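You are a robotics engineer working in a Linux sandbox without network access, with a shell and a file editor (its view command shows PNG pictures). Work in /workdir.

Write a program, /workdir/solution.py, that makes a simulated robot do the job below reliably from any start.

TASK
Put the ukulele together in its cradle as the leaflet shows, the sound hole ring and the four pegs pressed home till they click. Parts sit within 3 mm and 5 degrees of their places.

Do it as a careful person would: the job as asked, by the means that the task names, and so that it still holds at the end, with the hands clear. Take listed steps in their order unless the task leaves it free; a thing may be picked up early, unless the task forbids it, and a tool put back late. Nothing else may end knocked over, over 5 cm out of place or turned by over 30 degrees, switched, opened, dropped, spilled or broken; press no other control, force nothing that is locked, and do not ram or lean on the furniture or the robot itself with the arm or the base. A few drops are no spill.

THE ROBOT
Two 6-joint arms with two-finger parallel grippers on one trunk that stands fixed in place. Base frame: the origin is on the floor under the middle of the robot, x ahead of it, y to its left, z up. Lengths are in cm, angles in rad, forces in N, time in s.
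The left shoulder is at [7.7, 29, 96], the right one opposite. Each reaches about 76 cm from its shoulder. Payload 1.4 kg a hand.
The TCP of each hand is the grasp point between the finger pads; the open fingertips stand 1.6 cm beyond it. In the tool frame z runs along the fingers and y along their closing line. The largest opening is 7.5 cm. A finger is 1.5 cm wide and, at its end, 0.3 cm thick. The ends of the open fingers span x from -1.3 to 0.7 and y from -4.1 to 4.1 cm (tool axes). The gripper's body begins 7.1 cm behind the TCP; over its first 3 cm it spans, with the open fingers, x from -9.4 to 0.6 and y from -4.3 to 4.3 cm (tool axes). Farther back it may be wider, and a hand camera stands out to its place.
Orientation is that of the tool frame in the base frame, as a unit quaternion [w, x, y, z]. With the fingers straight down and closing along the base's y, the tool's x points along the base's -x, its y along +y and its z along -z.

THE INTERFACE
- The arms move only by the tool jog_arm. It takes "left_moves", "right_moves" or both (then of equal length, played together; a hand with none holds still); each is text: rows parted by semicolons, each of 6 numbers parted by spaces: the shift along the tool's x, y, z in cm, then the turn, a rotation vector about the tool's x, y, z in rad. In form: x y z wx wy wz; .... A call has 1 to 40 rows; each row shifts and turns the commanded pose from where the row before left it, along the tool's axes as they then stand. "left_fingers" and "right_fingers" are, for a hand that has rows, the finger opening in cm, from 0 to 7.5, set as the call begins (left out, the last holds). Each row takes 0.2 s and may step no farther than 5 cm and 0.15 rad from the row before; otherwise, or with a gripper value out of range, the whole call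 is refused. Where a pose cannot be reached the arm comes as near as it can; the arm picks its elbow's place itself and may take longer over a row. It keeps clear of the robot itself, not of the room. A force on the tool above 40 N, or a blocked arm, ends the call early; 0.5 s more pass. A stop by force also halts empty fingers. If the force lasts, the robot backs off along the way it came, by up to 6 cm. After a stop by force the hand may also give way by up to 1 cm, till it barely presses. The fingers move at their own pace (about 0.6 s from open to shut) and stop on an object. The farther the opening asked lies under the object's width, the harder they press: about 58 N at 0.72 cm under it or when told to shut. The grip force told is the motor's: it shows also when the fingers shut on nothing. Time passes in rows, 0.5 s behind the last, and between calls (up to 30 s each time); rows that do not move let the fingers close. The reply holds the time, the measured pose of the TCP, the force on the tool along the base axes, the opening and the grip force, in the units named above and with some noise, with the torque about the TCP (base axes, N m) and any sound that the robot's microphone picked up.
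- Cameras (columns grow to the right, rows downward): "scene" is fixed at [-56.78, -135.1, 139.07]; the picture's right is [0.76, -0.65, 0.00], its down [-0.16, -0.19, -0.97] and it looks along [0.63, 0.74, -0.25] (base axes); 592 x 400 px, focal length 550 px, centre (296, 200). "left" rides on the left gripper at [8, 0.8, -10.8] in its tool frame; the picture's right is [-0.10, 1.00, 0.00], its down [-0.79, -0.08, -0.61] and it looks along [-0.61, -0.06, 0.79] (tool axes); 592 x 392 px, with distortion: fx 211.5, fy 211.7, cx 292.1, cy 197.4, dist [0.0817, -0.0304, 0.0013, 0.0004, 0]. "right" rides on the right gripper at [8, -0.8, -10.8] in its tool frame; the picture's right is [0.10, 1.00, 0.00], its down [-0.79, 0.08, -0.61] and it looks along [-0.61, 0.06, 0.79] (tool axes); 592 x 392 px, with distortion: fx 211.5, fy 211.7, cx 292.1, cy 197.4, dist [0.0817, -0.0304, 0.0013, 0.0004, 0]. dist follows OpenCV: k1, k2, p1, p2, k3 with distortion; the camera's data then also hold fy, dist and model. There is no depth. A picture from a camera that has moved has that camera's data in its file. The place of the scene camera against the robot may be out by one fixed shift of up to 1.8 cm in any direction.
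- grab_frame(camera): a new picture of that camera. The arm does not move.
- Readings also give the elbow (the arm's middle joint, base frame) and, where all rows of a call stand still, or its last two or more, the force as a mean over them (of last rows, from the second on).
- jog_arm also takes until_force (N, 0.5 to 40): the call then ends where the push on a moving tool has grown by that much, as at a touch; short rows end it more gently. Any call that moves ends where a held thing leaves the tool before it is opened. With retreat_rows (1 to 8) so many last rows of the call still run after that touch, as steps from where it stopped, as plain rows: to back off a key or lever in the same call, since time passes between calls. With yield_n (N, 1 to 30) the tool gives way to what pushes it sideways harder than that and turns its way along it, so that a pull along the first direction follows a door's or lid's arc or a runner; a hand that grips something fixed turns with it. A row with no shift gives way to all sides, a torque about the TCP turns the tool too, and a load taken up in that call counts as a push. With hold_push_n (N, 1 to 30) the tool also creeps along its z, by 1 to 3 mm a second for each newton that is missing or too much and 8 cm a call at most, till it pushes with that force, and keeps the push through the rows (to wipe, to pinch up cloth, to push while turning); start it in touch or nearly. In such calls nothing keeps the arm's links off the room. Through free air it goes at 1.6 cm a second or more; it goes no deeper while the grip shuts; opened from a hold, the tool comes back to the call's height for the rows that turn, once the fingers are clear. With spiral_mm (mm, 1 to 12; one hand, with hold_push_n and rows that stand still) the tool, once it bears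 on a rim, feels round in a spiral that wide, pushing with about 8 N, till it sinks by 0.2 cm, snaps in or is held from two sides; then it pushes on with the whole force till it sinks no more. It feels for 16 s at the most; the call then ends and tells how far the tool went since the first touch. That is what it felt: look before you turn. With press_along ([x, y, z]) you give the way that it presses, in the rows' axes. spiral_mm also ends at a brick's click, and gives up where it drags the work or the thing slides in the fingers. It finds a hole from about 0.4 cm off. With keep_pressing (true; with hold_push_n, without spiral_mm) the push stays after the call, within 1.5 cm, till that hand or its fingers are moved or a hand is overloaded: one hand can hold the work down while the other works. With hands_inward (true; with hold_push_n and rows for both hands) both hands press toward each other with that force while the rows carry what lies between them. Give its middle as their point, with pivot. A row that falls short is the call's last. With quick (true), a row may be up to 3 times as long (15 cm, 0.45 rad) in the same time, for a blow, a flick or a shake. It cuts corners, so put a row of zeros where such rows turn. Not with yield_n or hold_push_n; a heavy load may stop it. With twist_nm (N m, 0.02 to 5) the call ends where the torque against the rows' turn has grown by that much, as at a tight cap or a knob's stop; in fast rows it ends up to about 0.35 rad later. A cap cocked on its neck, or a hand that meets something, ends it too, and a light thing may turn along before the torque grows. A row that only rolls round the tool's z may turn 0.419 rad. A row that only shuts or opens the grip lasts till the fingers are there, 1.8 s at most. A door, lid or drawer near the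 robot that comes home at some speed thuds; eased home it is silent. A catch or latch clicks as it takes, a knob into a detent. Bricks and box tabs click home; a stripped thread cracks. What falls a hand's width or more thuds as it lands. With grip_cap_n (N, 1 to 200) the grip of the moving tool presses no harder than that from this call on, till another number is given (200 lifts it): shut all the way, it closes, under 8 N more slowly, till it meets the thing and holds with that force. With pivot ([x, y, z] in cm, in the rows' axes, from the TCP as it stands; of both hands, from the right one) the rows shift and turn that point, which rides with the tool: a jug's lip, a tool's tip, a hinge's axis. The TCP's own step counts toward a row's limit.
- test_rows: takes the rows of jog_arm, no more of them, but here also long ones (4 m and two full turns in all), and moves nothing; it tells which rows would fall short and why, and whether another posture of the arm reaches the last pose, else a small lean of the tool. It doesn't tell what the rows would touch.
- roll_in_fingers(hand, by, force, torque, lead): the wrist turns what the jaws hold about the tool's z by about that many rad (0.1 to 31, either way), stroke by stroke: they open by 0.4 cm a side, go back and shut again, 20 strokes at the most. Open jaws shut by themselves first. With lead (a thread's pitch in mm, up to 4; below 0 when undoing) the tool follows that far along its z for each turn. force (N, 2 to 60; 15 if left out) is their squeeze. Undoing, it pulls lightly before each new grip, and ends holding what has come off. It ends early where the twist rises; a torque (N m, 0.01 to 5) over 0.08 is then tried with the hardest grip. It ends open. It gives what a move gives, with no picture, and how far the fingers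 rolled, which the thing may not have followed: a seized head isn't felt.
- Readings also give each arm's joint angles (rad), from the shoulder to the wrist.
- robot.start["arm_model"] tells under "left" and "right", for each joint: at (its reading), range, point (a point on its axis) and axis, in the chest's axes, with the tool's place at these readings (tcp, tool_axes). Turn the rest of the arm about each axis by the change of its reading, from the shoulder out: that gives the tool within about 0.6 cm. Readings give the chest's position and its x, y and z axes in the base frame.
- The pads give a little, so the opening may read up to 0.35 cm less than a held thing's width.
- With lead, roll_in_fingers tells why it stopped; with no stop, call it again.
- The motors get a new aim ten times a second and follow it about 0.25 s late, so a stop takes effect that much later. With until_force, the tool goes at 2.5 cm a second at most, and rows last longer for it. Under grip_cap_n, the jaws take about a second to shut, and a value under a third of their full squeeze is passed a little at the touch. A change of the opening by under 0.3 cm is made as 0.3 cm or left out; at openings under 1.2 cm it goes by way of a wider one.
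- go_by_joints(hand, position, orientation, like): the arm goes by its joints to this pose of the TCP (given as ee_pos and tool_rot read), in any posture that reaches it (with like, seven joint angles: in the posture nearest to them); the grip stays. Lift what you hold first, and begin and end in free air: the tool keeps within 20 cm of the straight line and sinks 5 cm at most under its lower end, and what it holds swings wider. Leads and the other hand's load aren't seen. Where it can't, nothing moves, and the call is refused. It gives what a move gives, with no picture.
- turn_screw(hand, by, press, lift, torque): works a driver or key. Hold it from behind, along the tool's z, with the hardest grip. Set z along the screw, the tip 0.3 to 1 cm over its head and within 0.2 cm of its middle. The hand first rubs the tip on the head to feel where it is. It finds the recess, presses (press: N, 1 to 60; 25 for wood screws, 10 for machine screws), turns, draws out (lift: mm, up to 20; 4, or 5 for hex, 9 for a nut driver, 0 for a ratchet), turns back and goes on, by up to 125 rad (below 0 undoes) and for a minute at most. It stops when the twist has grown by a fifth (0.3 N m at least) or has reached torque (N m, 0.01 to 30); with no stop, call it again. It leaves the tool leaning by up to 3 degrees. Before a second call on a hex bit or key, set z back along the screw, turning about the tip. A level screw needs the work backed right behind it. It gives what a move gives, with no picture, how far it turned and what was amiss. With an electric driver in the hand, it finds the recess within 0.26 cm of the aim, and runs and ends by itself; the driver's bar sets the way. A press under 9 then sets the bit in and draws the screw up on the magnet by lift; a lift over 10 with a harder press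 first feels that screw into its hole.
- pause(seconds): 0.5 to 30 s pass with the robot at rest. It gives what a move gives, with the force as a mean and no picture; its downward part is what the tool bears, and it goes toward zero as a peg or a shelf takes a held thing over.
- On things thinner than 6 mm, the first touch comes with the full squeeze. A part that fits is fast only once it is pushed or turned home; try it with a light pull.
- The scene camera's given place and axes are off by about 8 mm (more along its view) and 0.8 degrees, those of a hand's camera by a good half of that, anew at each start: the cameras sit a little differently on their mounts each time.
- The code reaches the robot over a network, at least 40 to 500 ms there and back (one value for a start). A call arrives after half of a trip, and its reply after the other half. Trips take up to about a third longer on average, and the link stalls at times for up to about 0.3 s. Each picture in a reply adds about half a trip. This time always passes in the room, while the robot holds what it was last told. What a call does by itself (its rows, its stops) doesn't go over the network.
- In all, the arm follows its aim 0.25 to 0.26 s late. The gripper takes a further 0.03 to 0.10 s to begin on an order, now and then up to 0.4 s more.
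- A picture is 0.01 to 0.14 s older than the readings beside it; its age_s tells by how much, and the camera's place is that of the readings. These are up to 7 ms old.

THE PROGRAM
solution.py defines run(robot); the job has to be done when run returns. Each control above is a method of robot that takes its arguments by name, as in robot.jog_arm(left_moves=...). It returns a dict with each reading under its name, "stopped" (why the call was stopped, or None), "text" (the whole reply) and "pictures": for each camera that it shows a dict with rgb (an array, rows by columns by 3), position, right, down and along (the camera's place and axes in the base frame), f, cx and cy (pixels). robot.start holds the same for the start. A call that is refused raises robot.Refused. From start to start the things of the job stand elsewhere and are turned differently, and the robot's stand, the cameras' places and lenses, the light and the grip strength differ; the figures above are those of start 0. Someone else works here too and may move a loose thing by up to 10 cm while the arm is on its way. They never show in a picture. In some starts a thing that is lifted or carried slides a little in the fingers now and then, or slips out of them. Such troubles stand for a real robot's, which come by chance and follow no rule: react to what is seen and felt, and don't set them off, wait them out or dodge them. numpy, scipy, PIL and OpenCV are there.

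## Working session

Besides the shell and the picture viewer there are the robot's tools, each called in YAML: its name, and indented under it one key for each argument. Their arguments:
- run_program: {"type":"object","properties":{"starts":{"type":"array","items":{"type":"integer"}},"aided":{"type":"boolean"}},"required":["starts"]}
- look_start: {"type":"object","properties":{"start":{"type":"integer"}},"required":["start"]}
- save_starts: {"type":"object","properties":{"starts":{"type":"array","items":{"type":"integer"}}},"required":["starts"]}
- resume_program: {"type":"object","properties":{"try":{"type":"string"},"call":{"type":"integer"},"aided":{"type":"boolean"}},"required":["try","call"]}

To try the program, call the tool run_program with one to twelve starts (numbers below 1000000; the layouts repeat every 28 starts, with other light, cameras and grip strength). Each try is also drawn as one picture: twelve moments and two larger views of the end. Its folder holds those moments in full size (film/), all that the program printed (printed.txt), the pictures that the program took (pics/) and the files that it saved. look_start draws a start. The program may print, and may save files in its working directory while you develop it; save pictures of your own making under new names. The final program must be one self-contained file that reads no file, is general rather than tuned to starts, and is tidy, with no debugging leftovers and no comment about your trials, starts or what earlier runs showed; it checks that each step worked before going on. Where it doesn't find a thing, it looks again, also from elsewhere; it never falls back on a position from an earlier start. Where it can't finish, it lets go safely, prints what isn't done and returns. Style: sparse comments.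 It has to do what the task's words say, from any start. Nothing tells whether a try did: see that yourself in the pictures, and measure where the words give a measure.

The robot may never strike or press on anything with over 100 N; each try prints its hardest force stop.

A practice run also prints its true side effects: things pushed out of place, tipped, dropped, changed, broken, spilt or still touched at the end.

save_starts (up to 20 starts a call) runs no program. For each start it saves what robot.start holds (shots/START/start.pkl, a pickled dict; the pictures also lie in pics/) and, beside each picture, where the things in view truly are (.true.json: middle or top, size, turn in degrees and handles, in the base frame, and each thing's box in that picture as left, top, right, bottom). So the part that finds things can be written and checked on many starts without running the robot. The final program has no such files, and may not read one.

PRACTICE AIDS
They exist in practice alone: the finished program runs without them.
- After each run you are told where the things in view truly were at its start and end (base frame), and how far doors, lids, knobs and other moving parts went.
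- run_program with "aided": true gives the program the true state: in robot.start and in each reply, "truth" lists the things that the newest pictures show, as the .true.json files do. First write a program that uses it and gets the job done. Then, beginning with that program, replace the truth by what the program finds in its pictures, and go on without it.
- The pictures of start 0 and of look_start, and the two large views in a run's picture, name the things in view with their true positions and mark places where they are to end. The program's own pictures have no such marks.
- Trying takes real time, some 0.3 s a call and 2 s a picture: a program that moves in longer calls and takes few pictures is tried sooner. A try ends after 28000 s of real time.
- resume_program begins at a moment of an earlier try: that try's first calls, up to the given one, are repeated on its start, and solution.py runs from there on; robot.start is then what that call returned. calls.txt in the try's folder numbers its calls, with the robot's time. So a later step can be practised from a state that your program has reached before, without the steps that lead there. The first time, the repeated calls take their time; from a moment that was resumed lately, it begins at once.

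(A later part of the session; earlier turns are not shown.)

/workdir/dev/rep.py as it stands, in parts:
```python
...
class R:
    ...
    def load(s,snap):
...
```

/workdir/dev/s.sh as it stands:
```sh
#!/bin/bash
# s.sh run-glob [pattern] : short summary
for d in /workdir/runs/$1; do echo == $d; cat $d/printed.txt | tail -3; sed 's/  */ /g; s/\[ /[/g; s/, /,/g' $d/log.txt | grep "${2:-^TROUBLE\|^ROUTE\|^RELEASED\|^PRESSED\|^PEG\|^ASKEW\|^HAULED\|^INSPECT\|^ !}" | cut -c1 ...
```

```bash
cd /workdir/dev; ./s.sh '047_start*' 'TROUBLE\|ROUTE\|RELEASED\|PRESSED\|PEG\|SQUEEZE\|HAUL\|^ *!\|^insert\|FOUND\|CHECKPOINT\|^find saddle' 170
```

```text
== /workdir/runs/047_start31
Held up at 1319 s: the saddle cannot be put down there
Held up at 1335 s: the saddle cannot be put down there
Held up at 1355 s: the saddle cannot be put down there
FOUND neck True [-16.43 -32.14 2.28]
FOUND fretboard True [-17.98 11.89 1.05]
FOUND ring True [-3.06 27.33 -0.24]
FOUND bridge True [-9.96 -32.50 0.45]
FOUND peg True [1.71 -47.93 1.60]
FOUND peg True [5.93 -47.95 1.60]
FOUND peg True [-2.48 -47.92 1.59]
FOUND peg True [-6.67 -47.93 1.58]
FOUND nut True [-3.53 20.47 1.29]
find saddle 0.86 [10.93 17.41 -0.13]
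find saddle 0.84 [10.36 17.89 -0.07]
FOUND saddle True [10.36 17.89 -0.07]
CHECKPOINT 1 done 0 call 13 pics 5 t 67
HAUL left -6.44 4.69 [4.00 20.50 0.25] 45.00
HAUL right -12.00 5.20 [1.50 -27.00 2.60] 40.00
HAULED [9.92 1.76] 5.74 [-50.35 -10.78 -74.82] T[48.0,6.9,78.0] y-96.0 t0 T[28.4,-23.4,77.2] y-96.0 t0
HAULED [9.92 1.76] 5.74 [-43.37 -10.62 -75.19] T[48.0,6.9,78.0] y-96.0 t0 T[28.4,-23.4,77.2] y-96.0 t0
HAUL spare (np.float64(-6.5),np.float64(-12.0)) 0.18
CHECKPOINT 2 done 0 call 91 pics 9 t 216
find saddle 0.91 [19.21 20.59 -0.74]
find saddle 0.96 [19.91 20.34 -0.72]
CHECKPOINT 3 done 0 call 98 pics 12 t 240
ROUTE neck 0.70 left lean/tilt [-30.00 0.00] [0.00 -1.43 0.40] [-16.43 -32.14 2.28] True
insert neck 0 False 5.85 [-0.72 0.14 0.00] T[44.6,-18.9,84.7] y-96.0 t2 T[44.6,-18.9,84.7] y-96.0 t2
insert neck 1 True 0.29 [0.21 -0.29 -0.00] T[45.7,-19.3,79.0] y-95.0 t0 T[45.7,-19.3,79.0] y-95.0 t0
RELEASED neck False T[45.7,-19.3,78.7] y-95.0 t0 T[45.7,-19.3,78.7] y-95.0 t0
PRESSED neck [0.18 -0.03 0.04] T[45.7,-19.3,78.7] y-95.0 t0 T[45.7,-19.3,78.7] y-95.0 t0
RELEASED neck True T[45.7,-19.3,78.7] y-95.0 t0 T[45.7,-19.3,78.7] y-95.0 t0
CHECKPOINT 4 done 1 call 227 pics 21 t 435
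ROUTE fretboard 0.64 left lean/tilt [-37.50 0.00] [0.00 -6.97 1.70] [-17.55 11.81 1.05] True
insert fretboard 0 False 0.58 [-0.56 -0.38 0.00] T[45.7,-12.9,81.3] y-95.0 t1 T[45.7,-19.3,78.7] y-95.0 t0
TROUBLE fill a pose is out of reach of the left arm
ROUTE fretboard 0.00 right lean/tilt [0.00 0.00] [0.00 -7.56 1.64] [-12.96 -16.21 0.32] True
insert fretboard 0 False -0.04 [0.06 0.06 0.00] T[46.3,-12.4,80.9] y-95.0 t0 T[45.7,-19.3,78.7] y-95.0 t0
insert fretboard 1 True -0.16 [0.06 0.10 -0.00] T[46.2,-12.4,80.8] y-95.0 t1 T[45.7,-19.3,78.6] y-95.0 t1
RELEASED fretboard False T[46.3,-12.4,80.8] y-95.0 t0 T[45.7,-19.3,78.7] y-95.0 t0
CHECKPOINT 5 done 2 call 386 pics 39 t 707
ROUTE nut 2.62 left lean/tilt [0.00 0.00] [-0.04 0.00 2.33] [-3.46 20.50 1.32] [-15.00 -4.00 0.00]
ROUTE nut 0.01 right lean/tilt [0.00 0.00] [-0.04 0.00 2.33] [-14.98 -3.86 0.55] True
insert nut 0 True 0.30 [0.39 -0.07 -0.01] T[45.4,-23.1,81.1] y-95.0 t1 T[45.5,-19.2,78.7] y-95.0 t1
RELEASED nut False T[45.0,-23.2,80.8] y-95.0 t0 T[45.4,-19.3,78.7] y-95.0 t0
CHECKPOINT 6 done 3 call 512 pics 53 t 934
ROUTE ring 0.02 left lean/tilt [7.50 0.00] [0.01 0.05 1.29] [-0.87 28.11 0.02] True
insert ring 0 True 0.45 [0.02 -0.02 -0.00] T[47.6,3.3,80.7] y-91.0 t1 T[45.4,-19.3,78.7] y-95.0 t0
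RELEASED ring False T[47.6,3.3,80.4] y-91.0 t0 T[45.4,-19.3,78.7] y-95.0 t0
PRESSED ring [-0.02 -0.00 0.07] T[47.6,3.3,80.4] y-91.0 t0 T[45.4,-19.3,78.7] y-95.0 t0
 ! heard: snap
RELEASED ring True T[47.6,3.3,80.3] y-91.0 t0 T[45.4,-19.3,78.7] y-95.0 t0
CHECKPOINT 7 done 4 call 612 pics 60 t 1146
ROUTE bridge 1.88 left lean/tilt [-37.50 0.00] [-0.57 0.00 1.74] [-9.93 -32.43 0.50] True
insert bridge 0 True 0.12 [-0.08 0.02 -0.00] T[48.4,12.0,81.1] y-95.0 t1 T[45.5,-19.3,78.7] y-96.0 t0
RELEASED bridge False T[48.4,12.0,81.0] y-95.0 t0 T[45.5,-19.3,78.7] y-96.0 t0
CHECKPOINT 8 done 5 call 666 pics 67 t 1242
ROUTE saddle 13.82 left lean/tilt [0.00 -90.00] [-0.66 1.35 0.55] [19.91 20.34 -0.72] [-12.52 11.28 0.15]
ROUTE saddle 4.73 left lean/tilt [45.00 0.00] [0.00 1.35 1.58] [-12.81 10.84 0.15] [-11.00 20.00 0.00]
 ! left hand out of reach,approached as far as the arm can: row 16 (row 16: the arm would meet the robot's body; short by 0.3 cm and 0.07 rad)
TROUBLE fill the left arm was stopped: out of reach
ROUTE saddle 4.73 left lean/tilt [45.00 0.00] [0.00 1.35 1.58] [-12.81 10.84 0.15] [-11.00 20.00 0.00]
 ! stopped in row 2 (left hand): the force on the tool passed its limit at 41 N (the readings are from after the stop); the commanded pose is now the measured one
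TROUBLE fill the left arm was stopped: stopped in row 2 (left hand): the force on the tool passed its limit at 41 N (the readings are from after the stop); the commanded 
ROUTE saddle 12.06 left lean/tilt [0.00 -90.00] [-0.17 1.47 0.55] [-12.66 10.89 0.11] [-12.52 14.28 0.15]
ROUTE saddle 4.71 left lean/tilt [45.00 0.00] [0.00 1.35 1.58] [-13.10 14.13 0.15] [-11.00 20.00 0.00]
TROUBLE fill the saddle cannot be put down there
TROUBLE fill the saddle cannot be put down there
TROUBLE recover the saddle cannot be put down there
TROUBLE recover the saddle cannot be put down there
TROUBLE recover the saddle cannot be put down there
TROUBLE recover the saddle cannot be put down there
TROUBLE recover the saddle cannot be put down there
TROUBLE recover the saddle cannot be put down there
TROUBLE recover the saddle cannot be put down there
== /workdir/runs/047_start47
Held up at 1507 s: the saddle cannot be taken
Checking the work so far, since the saddle cannot be taken
Held up at 1611 s: the saddle cannot be taken
FOUND neck True [-5.34 -22.82 1.41]
FOUND fretboard True [-17.99 11.90 1.07]
FOUND ring True [-4.97 25.72 0.65]
FOUND bridge True [-14.06 -9.11 0.45]
FOUND peg True [1.74 -47.91 1.60]
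FOUND peg True [5.96 -47.93 1.60]
FOUND peg True [-6.67 -47.92 1.60]
FOUND peg True [-2.47 -47.89 1.60]
FOUND nut True [-3.53 20.43 1.30]
find saddle 0.83 [13.18 6.34 -0.34]
find saddle 0.62 [13.36 6.38 -0.35]
FOUND saddle True [13.36 6.38 -0.35]
CHECKPOINT 1 done 0 call 15 pics 6 t 84
HAUL left -1.94 4.69 [4.00 20.50 0.25] 45.00
HAUL right -7.50 5.20 [1.50 -27.00 2.60] 40.00
HAULED [5.38 0.66] 3.89 [-48.11 -20.74 -75.00] T[47.6,17.6,78.0] y-94.0 t0 T[40.7,-4.9,76.2] y-172.0 t5
HAULED [5.38 0.66] 3.89 [-45.97 -19.80 -74.88] T[47.6,17.6,78.0] y-94.0 t0 T[40.7,-4.9,76.2] y-172.0 t5
HAUL spare (np.float64(-2.0),np.float64(-7.5)) 0.02
TROUBLE bring_near the board is still far off
HAUL left 0.02 4.69 [4.00 20.50 0.25] 45.00
HAUL right -1.50 5.20 [1.50 -27.00 2.60] 40.00
HAULED [6.10 0.92] 5.28 [-47.51 -21.69 -75.00] T[46.9,17.5,78.0] y-95.0 t0 T[39.4,-4.8,76.2] y-173.0 t5
HAULED [6.10 0.92] 5.28 [-43.92 -20.89 -74.85] T[46.9,17.5,78.0] y-95.0 t0 T[39.4,-4.8,76.2] y-173.0 t5
HAUL spare (np.float64(0.0),np.float64(-1.5)) 0.16
CHECKPOINT 2 done 0 call 128 pics 14 t 300
CHECKPOINT 3 done 0 call 128 pics 14 t 300
ROUTE neck 4.37 right lean/tilt [-22.50 0.00] [0.00 -2.49 0.42] [-5.57 -23.11 1.56] True
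insert neck 0 True 1.35 [-0.22 -0.32 -0.00] T[44.6,-8.8,79.0] y-95.0 t6 T[44.6,-8.8,79.0] y-95.0 t6
RELEASED neck False T[44.7,-8.8,79.0] y-95.0 t5 T[44.7,-8.8,79.0] y-95.0 t5
PRESSED neck [0.16 -0.06 1.72] T[44.7,-8.8,79.2] y-95.0 t5 T[44.7,-8.8,79.2] y-95.0 t5
 ! stopped in row 2 (right hand): the force on the tool passed its limit at 40 N (the readings are from after the stop); the commanded pose is now the measured one
TROUBLE fill the right arm was stopped: stopped in row 2 (right hand): the force on the tool passed its limit at 40 N (the readings are from after the stop); the commande
PRESSED neck [0.01 0.06 0.19] T[44.7,-8.8,78.7] y-95.0 t0 T[44.7,-8.8,78.7] y-95.0 t0
RELEASED neck True T[44.7,-8.8,78.7] y-95.0 t0 T[44.7,-8.8,78.7] y-95.0 t0
CHECKPOINT 4 done 1 call 284 pics 23 t 584
ROUTE fretboard 0.10 left lean/tilt [-15.00 0.00] [0.00 -7.26 1.74] [-17.99 11.99 1.09] True
insert fretboard 0 False 0.47 [0.08 0.11 0.00] T[45.3,-1.9,81.3] y-95.0 t1 T[44.7,-8.8,78.7] y-95.0 t0
insert fretboard 1 True 0.11 [0.04 0.01 0.00] T[45.3,-1.9,80.8] y-95.0 t1 T[44.7,-8.8,78.7] y-95.0 t0
RELEASED fretboard False T[45.3,-2.0,80.8] y-95.0 t0 T[44.7,-8.8,78.7] y-95.0 t0
PRESSED fretboard [0.08 -0.13 0.03] T[45.3,-2.0,80.8] y-95.0 t0 T[44.7,-8.8,78.7] y-95.0 t0
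RELEASED fretboard False T[45.3,-2.0,80.8] y-95.0 t0 T[44.7,-8.8,78.7] y-95.0 t0
CHECKPOINT 5 done 2 call 429 pics 43 t 839
ROUTE nut 0.78 left lean/tilt [-37.50 0.00] [-0.50 0.00 2.39] [-3.52 20.45 1.33] True
insert nut 0 True 0.14 [-0.08 -0.09 0.00] T[44.1,-12.6,81.0] y-95.0 t1 T[44.7,-8.7,78.7] y-95.0 t0
RELEASED nut False T[44.3,-12.6,80.8] y-95.0 t0 T[44.6,-8.7,78.7] y-95.0 t0
CHECKPOINT 6 done 3 call 518 pics 52 t 994
ROUTE ring 0.00 left lean/tilt [0.00 0.00] [0.00 -0.19 1.22] [-5.00 25.76 0.58] True
insert ring 0 True 0.56 [-0.06 -0.01 -0.00] T[46.5,13.8,80.8] y68.0 t4 T[44.6,-8.7,78.7] y-95.0 t0
RELEASED ring False T[46.5,13.8,80.4] y69.0 t0 T[44.6,-8.7,78.7] y-95.0 t0
PRESSED ring [0.00 0.01 0.15] T[46.5,13.8,80.4] y69.0 t0 T[44.6,-8.7,78.7] y-95.0 t0
 ! heard: snap
RELEASED ring True T[46.6,13.8,80.3] y70.0 t0 T[44.7,-8.7,78.7] y-95.0 t0
CHECKPOINT 7 done 4 call 657 pics 59 t 1280
ROUTE bridge 0.00 left lean/tilt [0.00 0.00] [-0.13 0.00 1.68] [-14.13 -9.07 0.55] True
insert bridge 0 True 0.00 [0.06 0.04 -0.00] T[47.3,22.5,81.0] y-95.0 t1 T[44.7,-8.7,78.7] y-95.0 t0
RELEASED bridge False T[47.3,22.5,81.0] y-95.0 t0 T[44.7,-8.7,78.7] y-95.0 t0
CHECKPOINT 8 done 5 call 717 pics 66 t 1387
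TROUBLE fill the saddle cannot be taken
TROUBLE fill the saddle cannot be taken
TROUBLE fill the saddle cannot be taken
find saddle 0.54 [18.51 8.29 -0.34]
find saddle 0 None
find saddle 0 None
find saddle 0.01 None
find saddle 0.18 None
find saddle 0 None
find saddle 0 None
find saddle 0.00 None
find saddle 0.09 None
find saddle 0 None
find saddle 0 None
find saddle 0.04 None
 ! left hand out of reach,approached as far as the arm can: row 14 (row 14: the arm would meet the robot's body; short by 0.5 cm and 0.035 rad)
find saddle 0 None
find saddle 0.10 None
find saddle 0.57 [18.86 9.43 -0.34]
find saddle 0.68 [18.71 9.03 -0.33]
TROUBLE fill the saddle cannot be taken
CHECKPOINT 9 done 5 call 769 pics 84 t 1525
CHECKPOINT 10 done 5 call 788 pics 92 t 1567
TROUBLE fill the saddle cannot be taken
TROUBLE fill the saddle cannot be taken
find saddle 0 None
find saddle 0.46 [18.51 8.21 -0.34]
find saddle 0.12 None
find saddle 0 None
find saddle 0 None
find saddle 0 None
find saddle 0 None
find saddle 0.31 None
find saddle 0 None
find saddle 0 None
find saddle 0 None
find saddle 0.04 None
find saddle 0.28 None
find saddle 0.25 None
find saddle 0.60 [18.75 9.13 -0.35]
find saddle 0.54 [18.77 8.56 -0.34]
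find saddle 0 None
find saddle 0 None
find saddle 0 None
find saddle 0.05 None
find saddle 0 None
find saddle 0 None
find saddle 0 None
find saddle 0 None
find saddle 0.05 None
find saddle 0 None
 ! left hand out of reach,approached as far as the arm can: row 17 (row 17: the arm would meet the robot's body; short by 0.4 cm and 0.035 rad)
find saddle 0 None
find saddle 0.45 None
find saddle 0.36 None
find saddle 0 None
find saddle 0.89 [18.68 10.12 -0.34]
find saddle 0.92 [18.75 10.13 -0.34]
TROUBLE fill the saddle cannot be taken
TROUBLE fill the saddle cannot be taken
CHECKPOINT 11 done 5 call 872 pics 125 t 1805
CHECKPOINT 12 done 4 call 890 pics 133 t 1850
PRESSED fretboard [0.08 -0.08 0.03] T[45.3,-1.8,80.8] y-95.0 t0 T[44.7,-8.7,78.7] y-95.0 t0
RELEASED fretboard False T[45.3,-1.8,80.8] y-95.0 t0 T[44.7,-8.7,78.7] y-95.0 t0
CHECKPOINT 13 done 5 call 909 pics 136 t 1914
TROUBLE fill the saddle cannot be taken
find saddle 0 None
find saddle 0.08 None
find saddle 0.05 None
find saddle 0.11 None
find saddle 0.15 None
find saddle 0 None
find saddle 0 None
find saddle 0.11 None
find saddle 0 None
find saddle 0 None
find saddle 0.10 None
find saddle 0.06 None
find saddle 0.14 None
find saddle 0.39 None
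find saddle 0.02 None
find saddle 0.87 [18.68 9.90 -0.34]
find saddle 0.97 [18.56 10.08 -0.33]
TROUBLE fill the saddle cannot be taken
```

```bash
cd /workdir/dev; awk '/^CHECKPOINT 8/,0' ../runs/047_start31/log.txt | grep -v '^  settle' | sed 's/ T\[45.[0-9], -19.[0-9], 78.7\] y-9[56].0 t0//' | cut -c1-190 | head -150
```

```text
CHECKPOINT 8 done 5 call 666 pics 67 t 1242
ROUTE saddle 13.82 left lean/tilt [  0.00 -90.00] [-0.66  1.35  0.55] [19.91 20.34 -0.72] [-12.52  11.28   0.15]
travel left (np.int64(4), 0, 0) [15.80 22.44  4.48]
look left 0.89 [ 0.04  0.08 -0.06 -0.10  0.10 -0.48] body 0.87 22 saddle 0.93 29
  snap 72
look left 0.84 [-0.02 -0.07 -0.01  0.02  0.04 -0.02] saddle 0.71 31
  snap 73
  adv 1.58 0 0.00 [-0.01 -0.04  0.01] [18.49 21.00  0.90] [0.12 0.12 0.11]
  adv 1.14 0.45 0.02 [0.17 0.04 0.14] [18.95 20.95  0.72] [ 0.03 -0.02  0.17]
  adv 0.77 0.45 0.09 [ 0.24 -0.02  0.23] [19.25 20.76  0.54] [-0.36 -0.52  0.14]
  adv 0.29 0.45 0.06 [0.02 0.02 0.01] [19.33 20.64 -0.01] [-0.14 -0.04  0.02]
  adv 0.13 0.29 0.20 [0.03 0.01 0.03] [19.44 20.58 -0.10] [-0.11 -0.04 -0.04]
  adv 0.06 0.15 0.28 [0.08 0.01 0.07] [19.53 20.56 -0.11] [ 0.12  0.17 -0.05]
  adv 0.02 0.30 0.38 [ 0.08 -0.02  0.08] [19.56 20.52 -0.13] [ 0.11 -0.02 -0.38]
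  adv 0.10 0 0.00 [0.02 0.03 0.00] [19.51 20.56 -0.12] [-0.04  0.03  0.05]
  adv 0.08 0.15 0.13 [ 0.00 -0.00  0.00] [19.50 20.52 -0.14] [0.08 0.06 0.02]
  adv 0.08 0.30 0.28 [0.01 0.01 0.00] [19.51 20.54 -0.14] [-0.08 -0.03 -0.20]
  adv 0.06 0.45 0.41 [ 0.01 -0.00  0.00] [19.51 20.52 -0.16] [ 0.03 -0.06  0.08]
  adv 0.06 0.60 0.56 [ 0.01 -0.00  0.00] [19.51 20.53 -0.16] [ 0.03 -0.06  0.08]
gripped saddle 1.10 0.97 [-0.15 -0.12  0.00  0.39 -0.32  0.14]
look left 0.89 [ 0.11 -0.03  0.04  0.06  0.10  0.08] saddle 0.68 21
  held [ 0.03  0.07  0.00 -0.01 -0.88  0.48] [17.99 20.16  0.08] [-1.89 87.23] T[68.0, 25.1, 74.9] y10.0 t92
  refit saddle 0.68 1.34 0.95
  snap 74
travel left (np.int64(4), 3, 6) [-13.28  11.47   3.63]
look left 0.82 [-0.13  0.22  0.06 -0.20 -0.03  0.26] body 0.91 71 saddle 0.86 21
  held [ 0.02  0.02  0.00  0.14 -0.48 -0.19] [-12.92  10.98   1.95] [-0.21 89.55] T[36.2, 19.1, 76.8] y-143.0 t90
  snap 75
  adv 1.80 0 0.00 [ 0.07 -0.02  0.00] [-12.78  10.74   2.56] [0.24 0.20 0.81] T[36.2, 19.1, 76.8] y-143.0 t90
  adv 1.42 0.35 -0.03 [-0.07 -0.05  0.00] [-12.92  10.71   2.18] [ 0.14  0.04 -0.17] T[36.1, 19.1, 76.4] y50.0 t90
  adv 1.09 0.35 -0.00 [-0.07 -0.04  0.00] [-12.92  10.72   1.86] [ 0.14  0.03 -0.05] T[36.1, 19.1, 76.1] y59.0 t90
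  adv 0.76 0.35 0.01 [-0.05 -0.02  0.00] [-12.91  10.74   1.52] [ 0.13  0.03 -0.11] T[36.1, 19.1, 75.8] y50.0 t90
  adv 0.37 0.35 -0.02 [-0.03  0.04  0.00] [-12.88  10.81   1.14] [ 0.13  0.09 -0.15] T[36.1, 19.2, 75.4] y29.0 t90
  adv 0.05 0.35 0.00 [0.03 0.05 0.00] [-12.83  10.81   0.81] [ 0.06  0.05 -0.09] T[36.2, 19.2, 75.1] y60.0 t90
  adv 0.04 0.25 0.24 [ 0.03  0.03 -0.00] [-12.82  10.79   0.80] [-0.09 -0.11 -0.14] T[36.2, 19.1, 75.0] y175.0 t90
  adv 0.01 0.49 0.45 [ 0.05 -0.01  0.00] [-12.80  10.75   0.78] [-0.21 -0.24  0.07] T[36.3, 19.1, 75.0] y-165.0 t90
  adv -0.01 0.70 0.65 [ 0.07 -0.09  0.00] [-12.78  10.67   0.76] [-0.06 -0.50  0.11] T[36.3, 19.1, 75.0] y-166.0 t90
look left 0.88 [ 0.03 -0.05  0.02 -0.07  0.02 -0.01] body 0.93 80 saddle 0.84 30
  snap 76
ROUTE saddle 4.73 left lean/tilt [45.00  0.00] [0.00 1.35 1.58] [-12.81  10.84   0.15] [-11.00  20.00   0.00]
travel left (np.int64(4), 0, 0) [-17.08   8.39   5.40]
    ! left hand out of reach, approached as far as the arm can: row 16 (row 16: the arm would meet the robot's body; short by 0.3 cm and 0.07 rad)
TROUBLE fill the left arm was stopped: out of reach
ROUTE saddle 4.73 left lean/tilt [45.00  0.00] [0.00 1.35 1.58] [-12.81  10.84   0.15] [-11.00  20.00   0.00]
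travel left (np.int64(4), 0, 0) [-17.08   8.39   5.40]
look left 0.93 [ 0.02  0.02 -0.08 -0.06  0.13  0.15] body 0.93 127 saddle 1.00 45
  snap 77
look left 0.86 [-0.03 -0.07  0.03 -0.13 -0.12 -0.15] body 0.99 105 saddle 0.67 50
  refit saddle 0.97 1.58 0.96
  snap 78
  adv 1.52 0 0.00 [ 0.03 -0.00  0.03] [-13.75  10.32   1.72] [ 0.09 -0.31 -0.21]
  adv 1.06 0.45 -0.02 [ 0.02 -0.06 -0.01] [-13.47  10.41   1.35] [0.21 0.26 0.12]
  adv 0.66 0.45 0.04 [ 0.01 -0.10 -0.04] [-13.23  10.50   1.05] [0.20 0.07 0.08]
  adv 0.35 0.45 0.18 [-0.03  0.01 -0.02] [-13.08  10.71   0.85] [-0.06  0.00 -0.01]
  adv 0.32 0.35 0.50 [-0.06  0.02 -0.04] [-13.08  10.73   0.79] [-0.03  0.08  0.62]
  adv 0.28 0.67 0.77 [-0.08  0.01 -0.06] [-13.07  10.73   0.75] [0.07 0.16 1.07]
  adv 0.25 0.95 1.02 [-0.07  0.02 -0.06] [-13.05  10.75   0.73] [-0.12  0.18  0.94]
  adv 0.08 0 0.00 [-0.11 -0.04 -0.00] [-12.93  10.77   0.70] [-0.03 -0.04  0.23]
    ! stopped in row 2 (left hand): the force on the tool passed its limit at 41 N (the readings are from after the stop); the commanded pose is now the measured one
TROUBLE fill the left arm was stopped: stopped in row 2 (left hand): the force on the tool passed its limit at 41 N (the readings are from after the stop); the commanded pose is now the meas
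ROUTE saddle 12.06 left lean/tilt [  0.00 -90.00] [-0.17  1.47  0.55] [-12.66  10.89   0.11] [-12.52  14.28   0.15]
travel left (np.int64(4), 0, 0) [-13.41  12.36   6.88]
look left 0.78 [ 0.05 -0.07  0.02 -0.05 -0.19  0.09] body 0.72 101 saddle 1.00 40
  snap 79
look left 0.81 [-0.04 -0.03  0.03 -0.06 -0.13  0.05] body 0.85 66 saddle 1.00 43
  snap 80
  adv 1.54 0 0.00 [-0.06 -0.01 -0.01] [-13.01  11.01   1.92] [0.22 0.21 0.09]
  adv 1.12 0.45 0.03 [-0.05  0.02 -0.01] [-12.94  10.94   1.51] [0.27 0.20 0.08]
  adv 0.60 0.45 -0.04 [-0.01 -0.03  0.01] [-12.83  10.77   1.03] [-0.34  0.06 -0.17]
  adv 0.15 0.45 -0.04 [-0.01 -0.08  0.02] [-12.77  10.62   0.60] [-0.10 -0.12  0.15]
  adv 0.13 0.15 0.09 [-0.03 -0.12  0.02] [-12.78  10.58   0.58] [-0.01 -0.21  0.04]
  adv 0.13 0.30 0.24 [-0.02 -0.08  0.02] [-12.77  10.62   0.59] [-0.02 -0.18  0.10]
  adv 0.13 0.45 0.39 [-0.01 -0.06  0.01] [-12.76  10.64   0.58] [ 0.30  0.30 -0.12]
  adv 0.13 0.60 0.54 [-0.01 -0.05  0.01] [-12.76  10.65   0.58] [ 0.27  0.24 -0.13]
  adv 0.12 0.75 0.68 [ 0.00 -0.04  0.01] [-12.75  10.66   0.56] [ 0.28  0.27 -0.03]
  adv 0.10 0.90 0.81 [ 0.01 -0.04  0.01] [-12.75  10.66   0.54] [ 0.03  0.02 -0.08]
  adv 0.09 0 0.00 [ 0.05 -0.01  0.00] [-12.69  10.66   0.53] [-0.05 -0.06 -0.09]
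  adv 0.08 0.15 0.14 [ 0.05 -0.01  0.00] [-12.69  10.66   0.52] [-0.04 -0.05 -0.09]
  adv 0.08 0.30 0.29 [ 0.03 -0.02  0.00] [-12.71  10.65   0.52] [-0.03 -0.16 -0.08]
  adv 0.07 0.45 0.43 [0.04 0.01 0.00] [-12.70  10.68   0.51] [-0.10 -0.06 -0.09]
  adv 0.05 0.60 0.56 [0.04 0.02 0.00] [-12.70  10.69   0.49] [-0.11 -0.04 -0.09]
gripped saddle 1.10 0.97 [-0.03  0.06 -0.05 -0.09 -0.08  0.20]
look left 0.81 [ 0.03 -0.06  0.05  0.08  0.03 -0.05] body 0.90 79 saddle 1.00 34
  held [ 0.04  0.06  0.01 -0.09  0.04  0.60] [-13.15  10.88   2.27] [ 0.67 89.33] T[36.1, 19.2, 77.2] y26.0 t93
  snap 81
travel left (np.int64(4), 3, 0) [-13.07  14.14   3.69]
look left 0.85 [ 0.06  0.08 -0.06 -0.09 -0.15 -0.07] body 0.93 43 saddle 1.00 33
  held [ 0.00  0.02  0.00 -0.17 -0.06 -0.23] [-13.04  14.02   2.18] [-0.32 89.52] T[36.5, 22.2, 77.1] y10.0 t93
  snap 82
  adv 2.03 0 0.00 [-0.04  0.02  0.00] [-12.95  13.90   2.54] [ 0.34  0.32 -0.11] T[36.5, 22.2, 77.1] y10.0 t93
  adv 1.64 0.35 -0.04 [-0.01  0.09  0.00] [-12.93  13.97   2.15] [ 0.04  0.17 -0.15] T[36.5, 22.3, 76.8] y12.0 t93
  adv 1.15 0.35 -0.18 [-0.05  0.05  0.00] [-12.96  13.93   1.67] [0.15 0.03 0.08] T[36.5, 22.3, 76.3] y14.0 t93
  adv 0.95 0.35 -0.04 [0.07 0.04 0.00] [-12.85  13.92   1.46] [-0.03 -0.11  0.13] T[36.6, 22.2, 76.1] y17.0 t93
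  adv 0.53 0.35 -0.10 [-0.07  0.03  0.00] [-12.99  13.91   1.05] [-0.00 -0.08 -0.51] T[36.5, 22.2, 75.7] y17.0 t93
  adv 0.17 0.35 -0.11 [-0.09 -0.01  0.00] [-13.00  13.87   0.69] [0.03 0.26 0.11] T[36.4, 22.2, 75.3] y9.0 t93
  adv 0.03 0.35 0.10 [-0.04 -0.04  0.00] [-12.95  13.84   0.54] [0.04 0.14 0.23] T[36.5, 22.2, 75.2] y10.0 t93
  adv 0.03 0.23 0.33 [-0.02 -0.01  0.00] [-12.94  13.87   0.54] [ 0.03  0.08 -0.10] T[36.5, 22.2, 75.2] y13.0 t93
  adv 0.02 0.46 0.55 [-0.03  0.00  0.00] [-12.94  13.89   0.53] [ 0.09  0.01 -0.18] T[36.5, 22.2, 75.2] y16.0 t93
  adv 0.01 0.68 0.76 [-0.02  0.01  0.00] [-12.94  13.89   0.52] [ 0.08 -0.01 -0.07] T[36.5, 22.2, 75.2] y16.0 t93
look left 0.87 [ 0.03 -0.01  0.05  0.11 -0.03  0.26] body 0.85 70 saddle 1.00 54
  snap 83
ROUTE saddle 4.71 left lean/tilt [45.00  0.00] [0.00 1.35 1.58] [-13.10  14.13   0.15] [-11.00  20.00   0.00]
travel left (np.int64(4), 0, 0) [-17.36  11.68   5.39]
look left 0.93 [-0.03 -0.06 -0.12 -0.03 -0.11 -0.01] body 0.92 99 saddle 1.00 43
  snap 84
look left 0.90 [ 0.03 -0.08  0.04 -0.20 -0.01 -0.16] body 0.99 97 saddle 0.69 50
  refit saddle 0.97 1.48 1.00
  snap 85
  adv 1.54 0 0.00 [0.03 0.01 0.03] [-14.13  13.45   1.78] [-0.16 -0.08 -0.08]
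  adv 1.11 0.45 0.02 [ 0.01 -0.06 -0.02] [-13.88  13.53   1.43] [ 0.27  0.14 -0.11]
  adv 0.68 0.45 0.04 [-0.25  0.12 -0.15] [-13.87  13.87   0.99] [-0.19  0.48  0.33]
  adv 0.21 0.45 0.02 [ 0.05 -0.06  0.02] [-13.29  13.85   0.82] [-0.10  0.09 -0.01]
  adv 0.18 0.21 0.20 [ 0.04 -0.05  0.02] [-13.28  13.87   0.80] [ 0.14 -0.09  0.14]
  adv 0.17 0.38 0.36 [ 0.04 -0.05  0.01] [-13.28  13.87   0.79] [ 0.18 -0.06  0.41]
  adv 0.13 0.55 0.50 [ 0.03 -0.04  0.00] [-13.27  13.90   0.76] [ 0.14 -0.02  0.39]
  adv 0.12 0.70 0.64 [ 0.03 -0.03  0.01] [-13.26  13.91   0.76] [ 0.08 -0.05  0.16]
  adv 0.10 0.85 0.76 [ 0.02 -0.02  0.01] [-13.25  13.93   0.73] [ 0.06 -0.08  0.25]
  adv 0.09 1.00 0.90 [ 0.02 -0.02  0.01] [-13.25  13.93   0.73] [ 0.06 -0.07  0.24]
  adv 0.09 0 0.00 [ 0.07 -0.07 -0.00] [-13.14  13.92   0.75] [ 0.17 -0.26 -0.06]
  adv 0.08 0.15 0.14 [ 0.06 -0.08  0.00] [-13.15  13.91   0.74] [ 0.26 -0.26  0.00]
  adv 0.08 0.30 0.29 [ 0.07 -0.08 -0.00] [-13.14  13.91   0.73] [ 0.28 -0.28 -0.03]
  adv 0.06 0.45 0.42 [ 0.88  0.84 -0.00] [-12.33  14.82   0.72] [-1.66 -1.98 -1.28]
  adv 0.09 0.60 0.60 [0.44 0.38 0.00] [-12.77  14.36   0.75] [-0.47 -1.12 -0.77]
gripped saddle 4.40 4.28 [-0.38  0.02  0.26 -0.01 -0.91 -0.85]
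look left 0.89 [-0.02 -0.01 -0.01  0.09 -0.07  0.12] body 0.92 93 saddle 0.67 40
  held [ -0.00   0.51   0.14 -12.45  -0.02  -1.87] [-14.25  14.78   2.93] [-2.43 75.72] T[36.8, 23.8, 77.2] y-74.0 t90
  refit saddle 0.67 0.38 1.00
  snap 86
travel left (np.int64(4), 3, 6) [-11.03  21.10   1.56]
look left 0.93 [-0.16 -0.07 -0.01  0.76  0.01  0.12] body 0.99 72 saddle 0.86 65
  held [ 0.08 -0.26 -0.06 -0.75  0.83 -0.03] [-10.77  19.85   2.73] [-0.11 -1.11] T[39.4, 27.9, 76.1] y85.0 t165
  snap 87
  adv 2.16 0 0.00 [ 0.22 -0.19  0.00] [-10.85  20.60   0.75] [ 0.04  1.10 -0.37] T[39.4, 27.9, 76.1] y85.0 t165
  adv 2.14 0.35 0.33 [ 0.27 -0.15 -0.00] [-10.80  20.64   0.73] [ 0.34  1.07 -0.30] T[39.4, 27.9, 76.1] y85.0 t166
  adv 2.11 0.70 0.64 [ 0.25 -0.18  0.00] [-10.82  20.61   0.69] [ 0.45  1.11 -0.21] T[39.4, 27.9, 76.1] y85.0 t166
TROUBLE fill the saddle cannot be put down there
travel left (np.int64(4), 0, 10) [-10.89  18.64   1.64]
look left 0.87 [ 0.06 -0.07 -0.28  0.03 -0.09  0.15] body 0.83 72 saddle 0.89 55
  held [ 0.01 -0.00 -0.10  0.30  0.10  0.00] [-11.07  19.84   6.45] [-0.02 -0.25] T[39.1, 27.7, 80.0] y-96.0 t166
  snap 88
  adv 5.90 0 0.00 [-0.08 -0.16  0.00] [-11.00  19.06   4.57] [-0.24  0.26  0.38] T[39.1, 27.7, 80.0] y-96.0 t166
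  adv 6.01 0.35 0.47 [-0.04 -0.14  0.00] [-10.96  19.08   4.69] [0.37 0.66 0.73] T[39.1, 27.7, 80.1] y-96.0 t166
  adv 5.95 0.70 0.75 [-0.01 -0.13  0.00] [-10.93  19.09   4.63] [-0.01  0.59  0.54] T[39.1, 27.7, 80.0] y-96.0 t166
TROUBLE fill the saddle cannot be put down there
travel left (np.int64(4), 3, 6) [-11.58  18.76   1.73]
look left 0.81 [-0.08  0.00  0.14  0.50  0.08 -0.24] body 0.96 79 saddle 0.89 55
  held [ 0.01  0.01 -0.11  0.25  0.08  0.02] [-10.99  20.02   2.57] [ 0.37 -0.65] T[39.2, 27.9, 76.1] y-126.0 t166
  snap 89
  adv 2.01 0 0.00 [ 0.01  0.04 -0.00] [-11.30  19.33   0.79] [0.38 0.66 0.05] T[39.2, 27.9, 76.1] y-126.0 t166
  adv 1.94 0.35 0.28 [0.08 0.04 0.00] [-11.23  19.32   0.73] [-0.11  0.80 -0.19] T[39.2, 27.9, 76.1] y-126.0 t166
```

View /workdir/runs/047_start31/film.png

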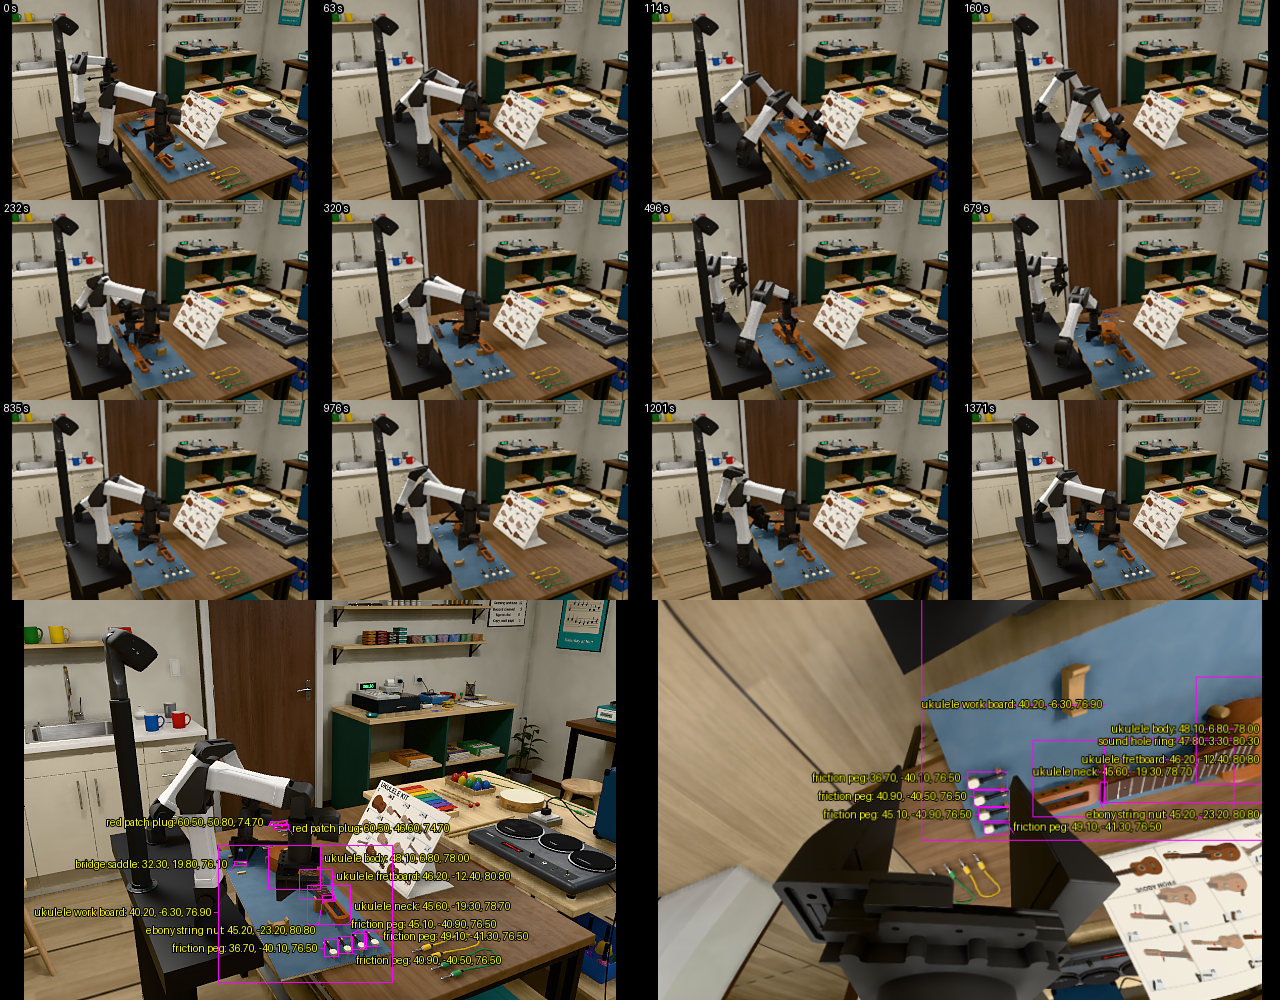

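```bash
cd /workdir/dev; export PYTHONPATH=.:$PYTHONPATH; python - <<'E'
import cv2,numpy as np
ims=[]
for k in (84,85,86,87,88,89):
    im=cv2.imread('/workdir/runs/047_start31/o%03d.jpg'%k); print(im.shape)
    ims.append(cv2.resize(im[260:600,340:860],None,fx=1.25,fy=1.25))
cv2.imwrite('/tmp/m.jpg',np.vstack([np.hstack(ims[:3]),np.hstack(ims[3:])]))
E
grep -n "saddle\|'nut'\|nut=" src/b_shapes.py; grep "^RELEASED saddle\|ROUTE saddle" ../runs/039_start3/log.txt | cut -c1-200; grep -h "saddle" ../shots/3/pics/*.true.json | head -3; python - <<'E'
import json,glob
for s in (3,31,59,87,115):
  for f in glob.glob(f'/workdir/shots/{s}/pics/*.true.json'):
    d=json.load(open(f)); d=d['things'] if isinstance(d,dict) else d
    print([t for t in d if 'saddle' in t['name']])
E
```

```text
(784, 1184, 3)
(784, 1184, 3)
(784, 1184, 3)
(784, 1184, 3)
(784, 1184, 3)
(784, 1184, 3)
265:    peg_rests=peg_rests_shape(), nut_holder=holder_shape(-3.5, v(2.31)), saddle_holder=holder_shape(4, v(2.69)),
267:SHAPES = dict(body=body_shape(), neck=neck_shape(), fretboard=fretboard_shape(), nut=strip_shape(3.6, v(0.51), BLACK),
268:              ring=ring_shape(), bridge=bridge_shape(), saddle=strip_shape(4.4, v(0.3), BONE), peg=peg_shape())
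ROUTE saddle 13.78 left lean/tilt [ 0.00 90.00] [0.66 1.35 0.55] [16.92 20.28 -0.79] [-10.72  19.52   0.15]
ROUTE saddle 4.78 left lean/tilt [37.50  0.00] [0.00 1.26 1.71] [-10.40  20.08   0.15] [-11.00  20.00   0.00]
ROUTE saddle 0.07 left lean/tilt [-15.00   0.00] [-0.25  0.00  2.28] [-10.74  19.87   0.55] True
RELEASED saddle False T[51.4, 11.7, 81.4] y85.0 t0 T[48.8, -19.1, 78.7] y-95.0 t0
[]
[]
[]
```

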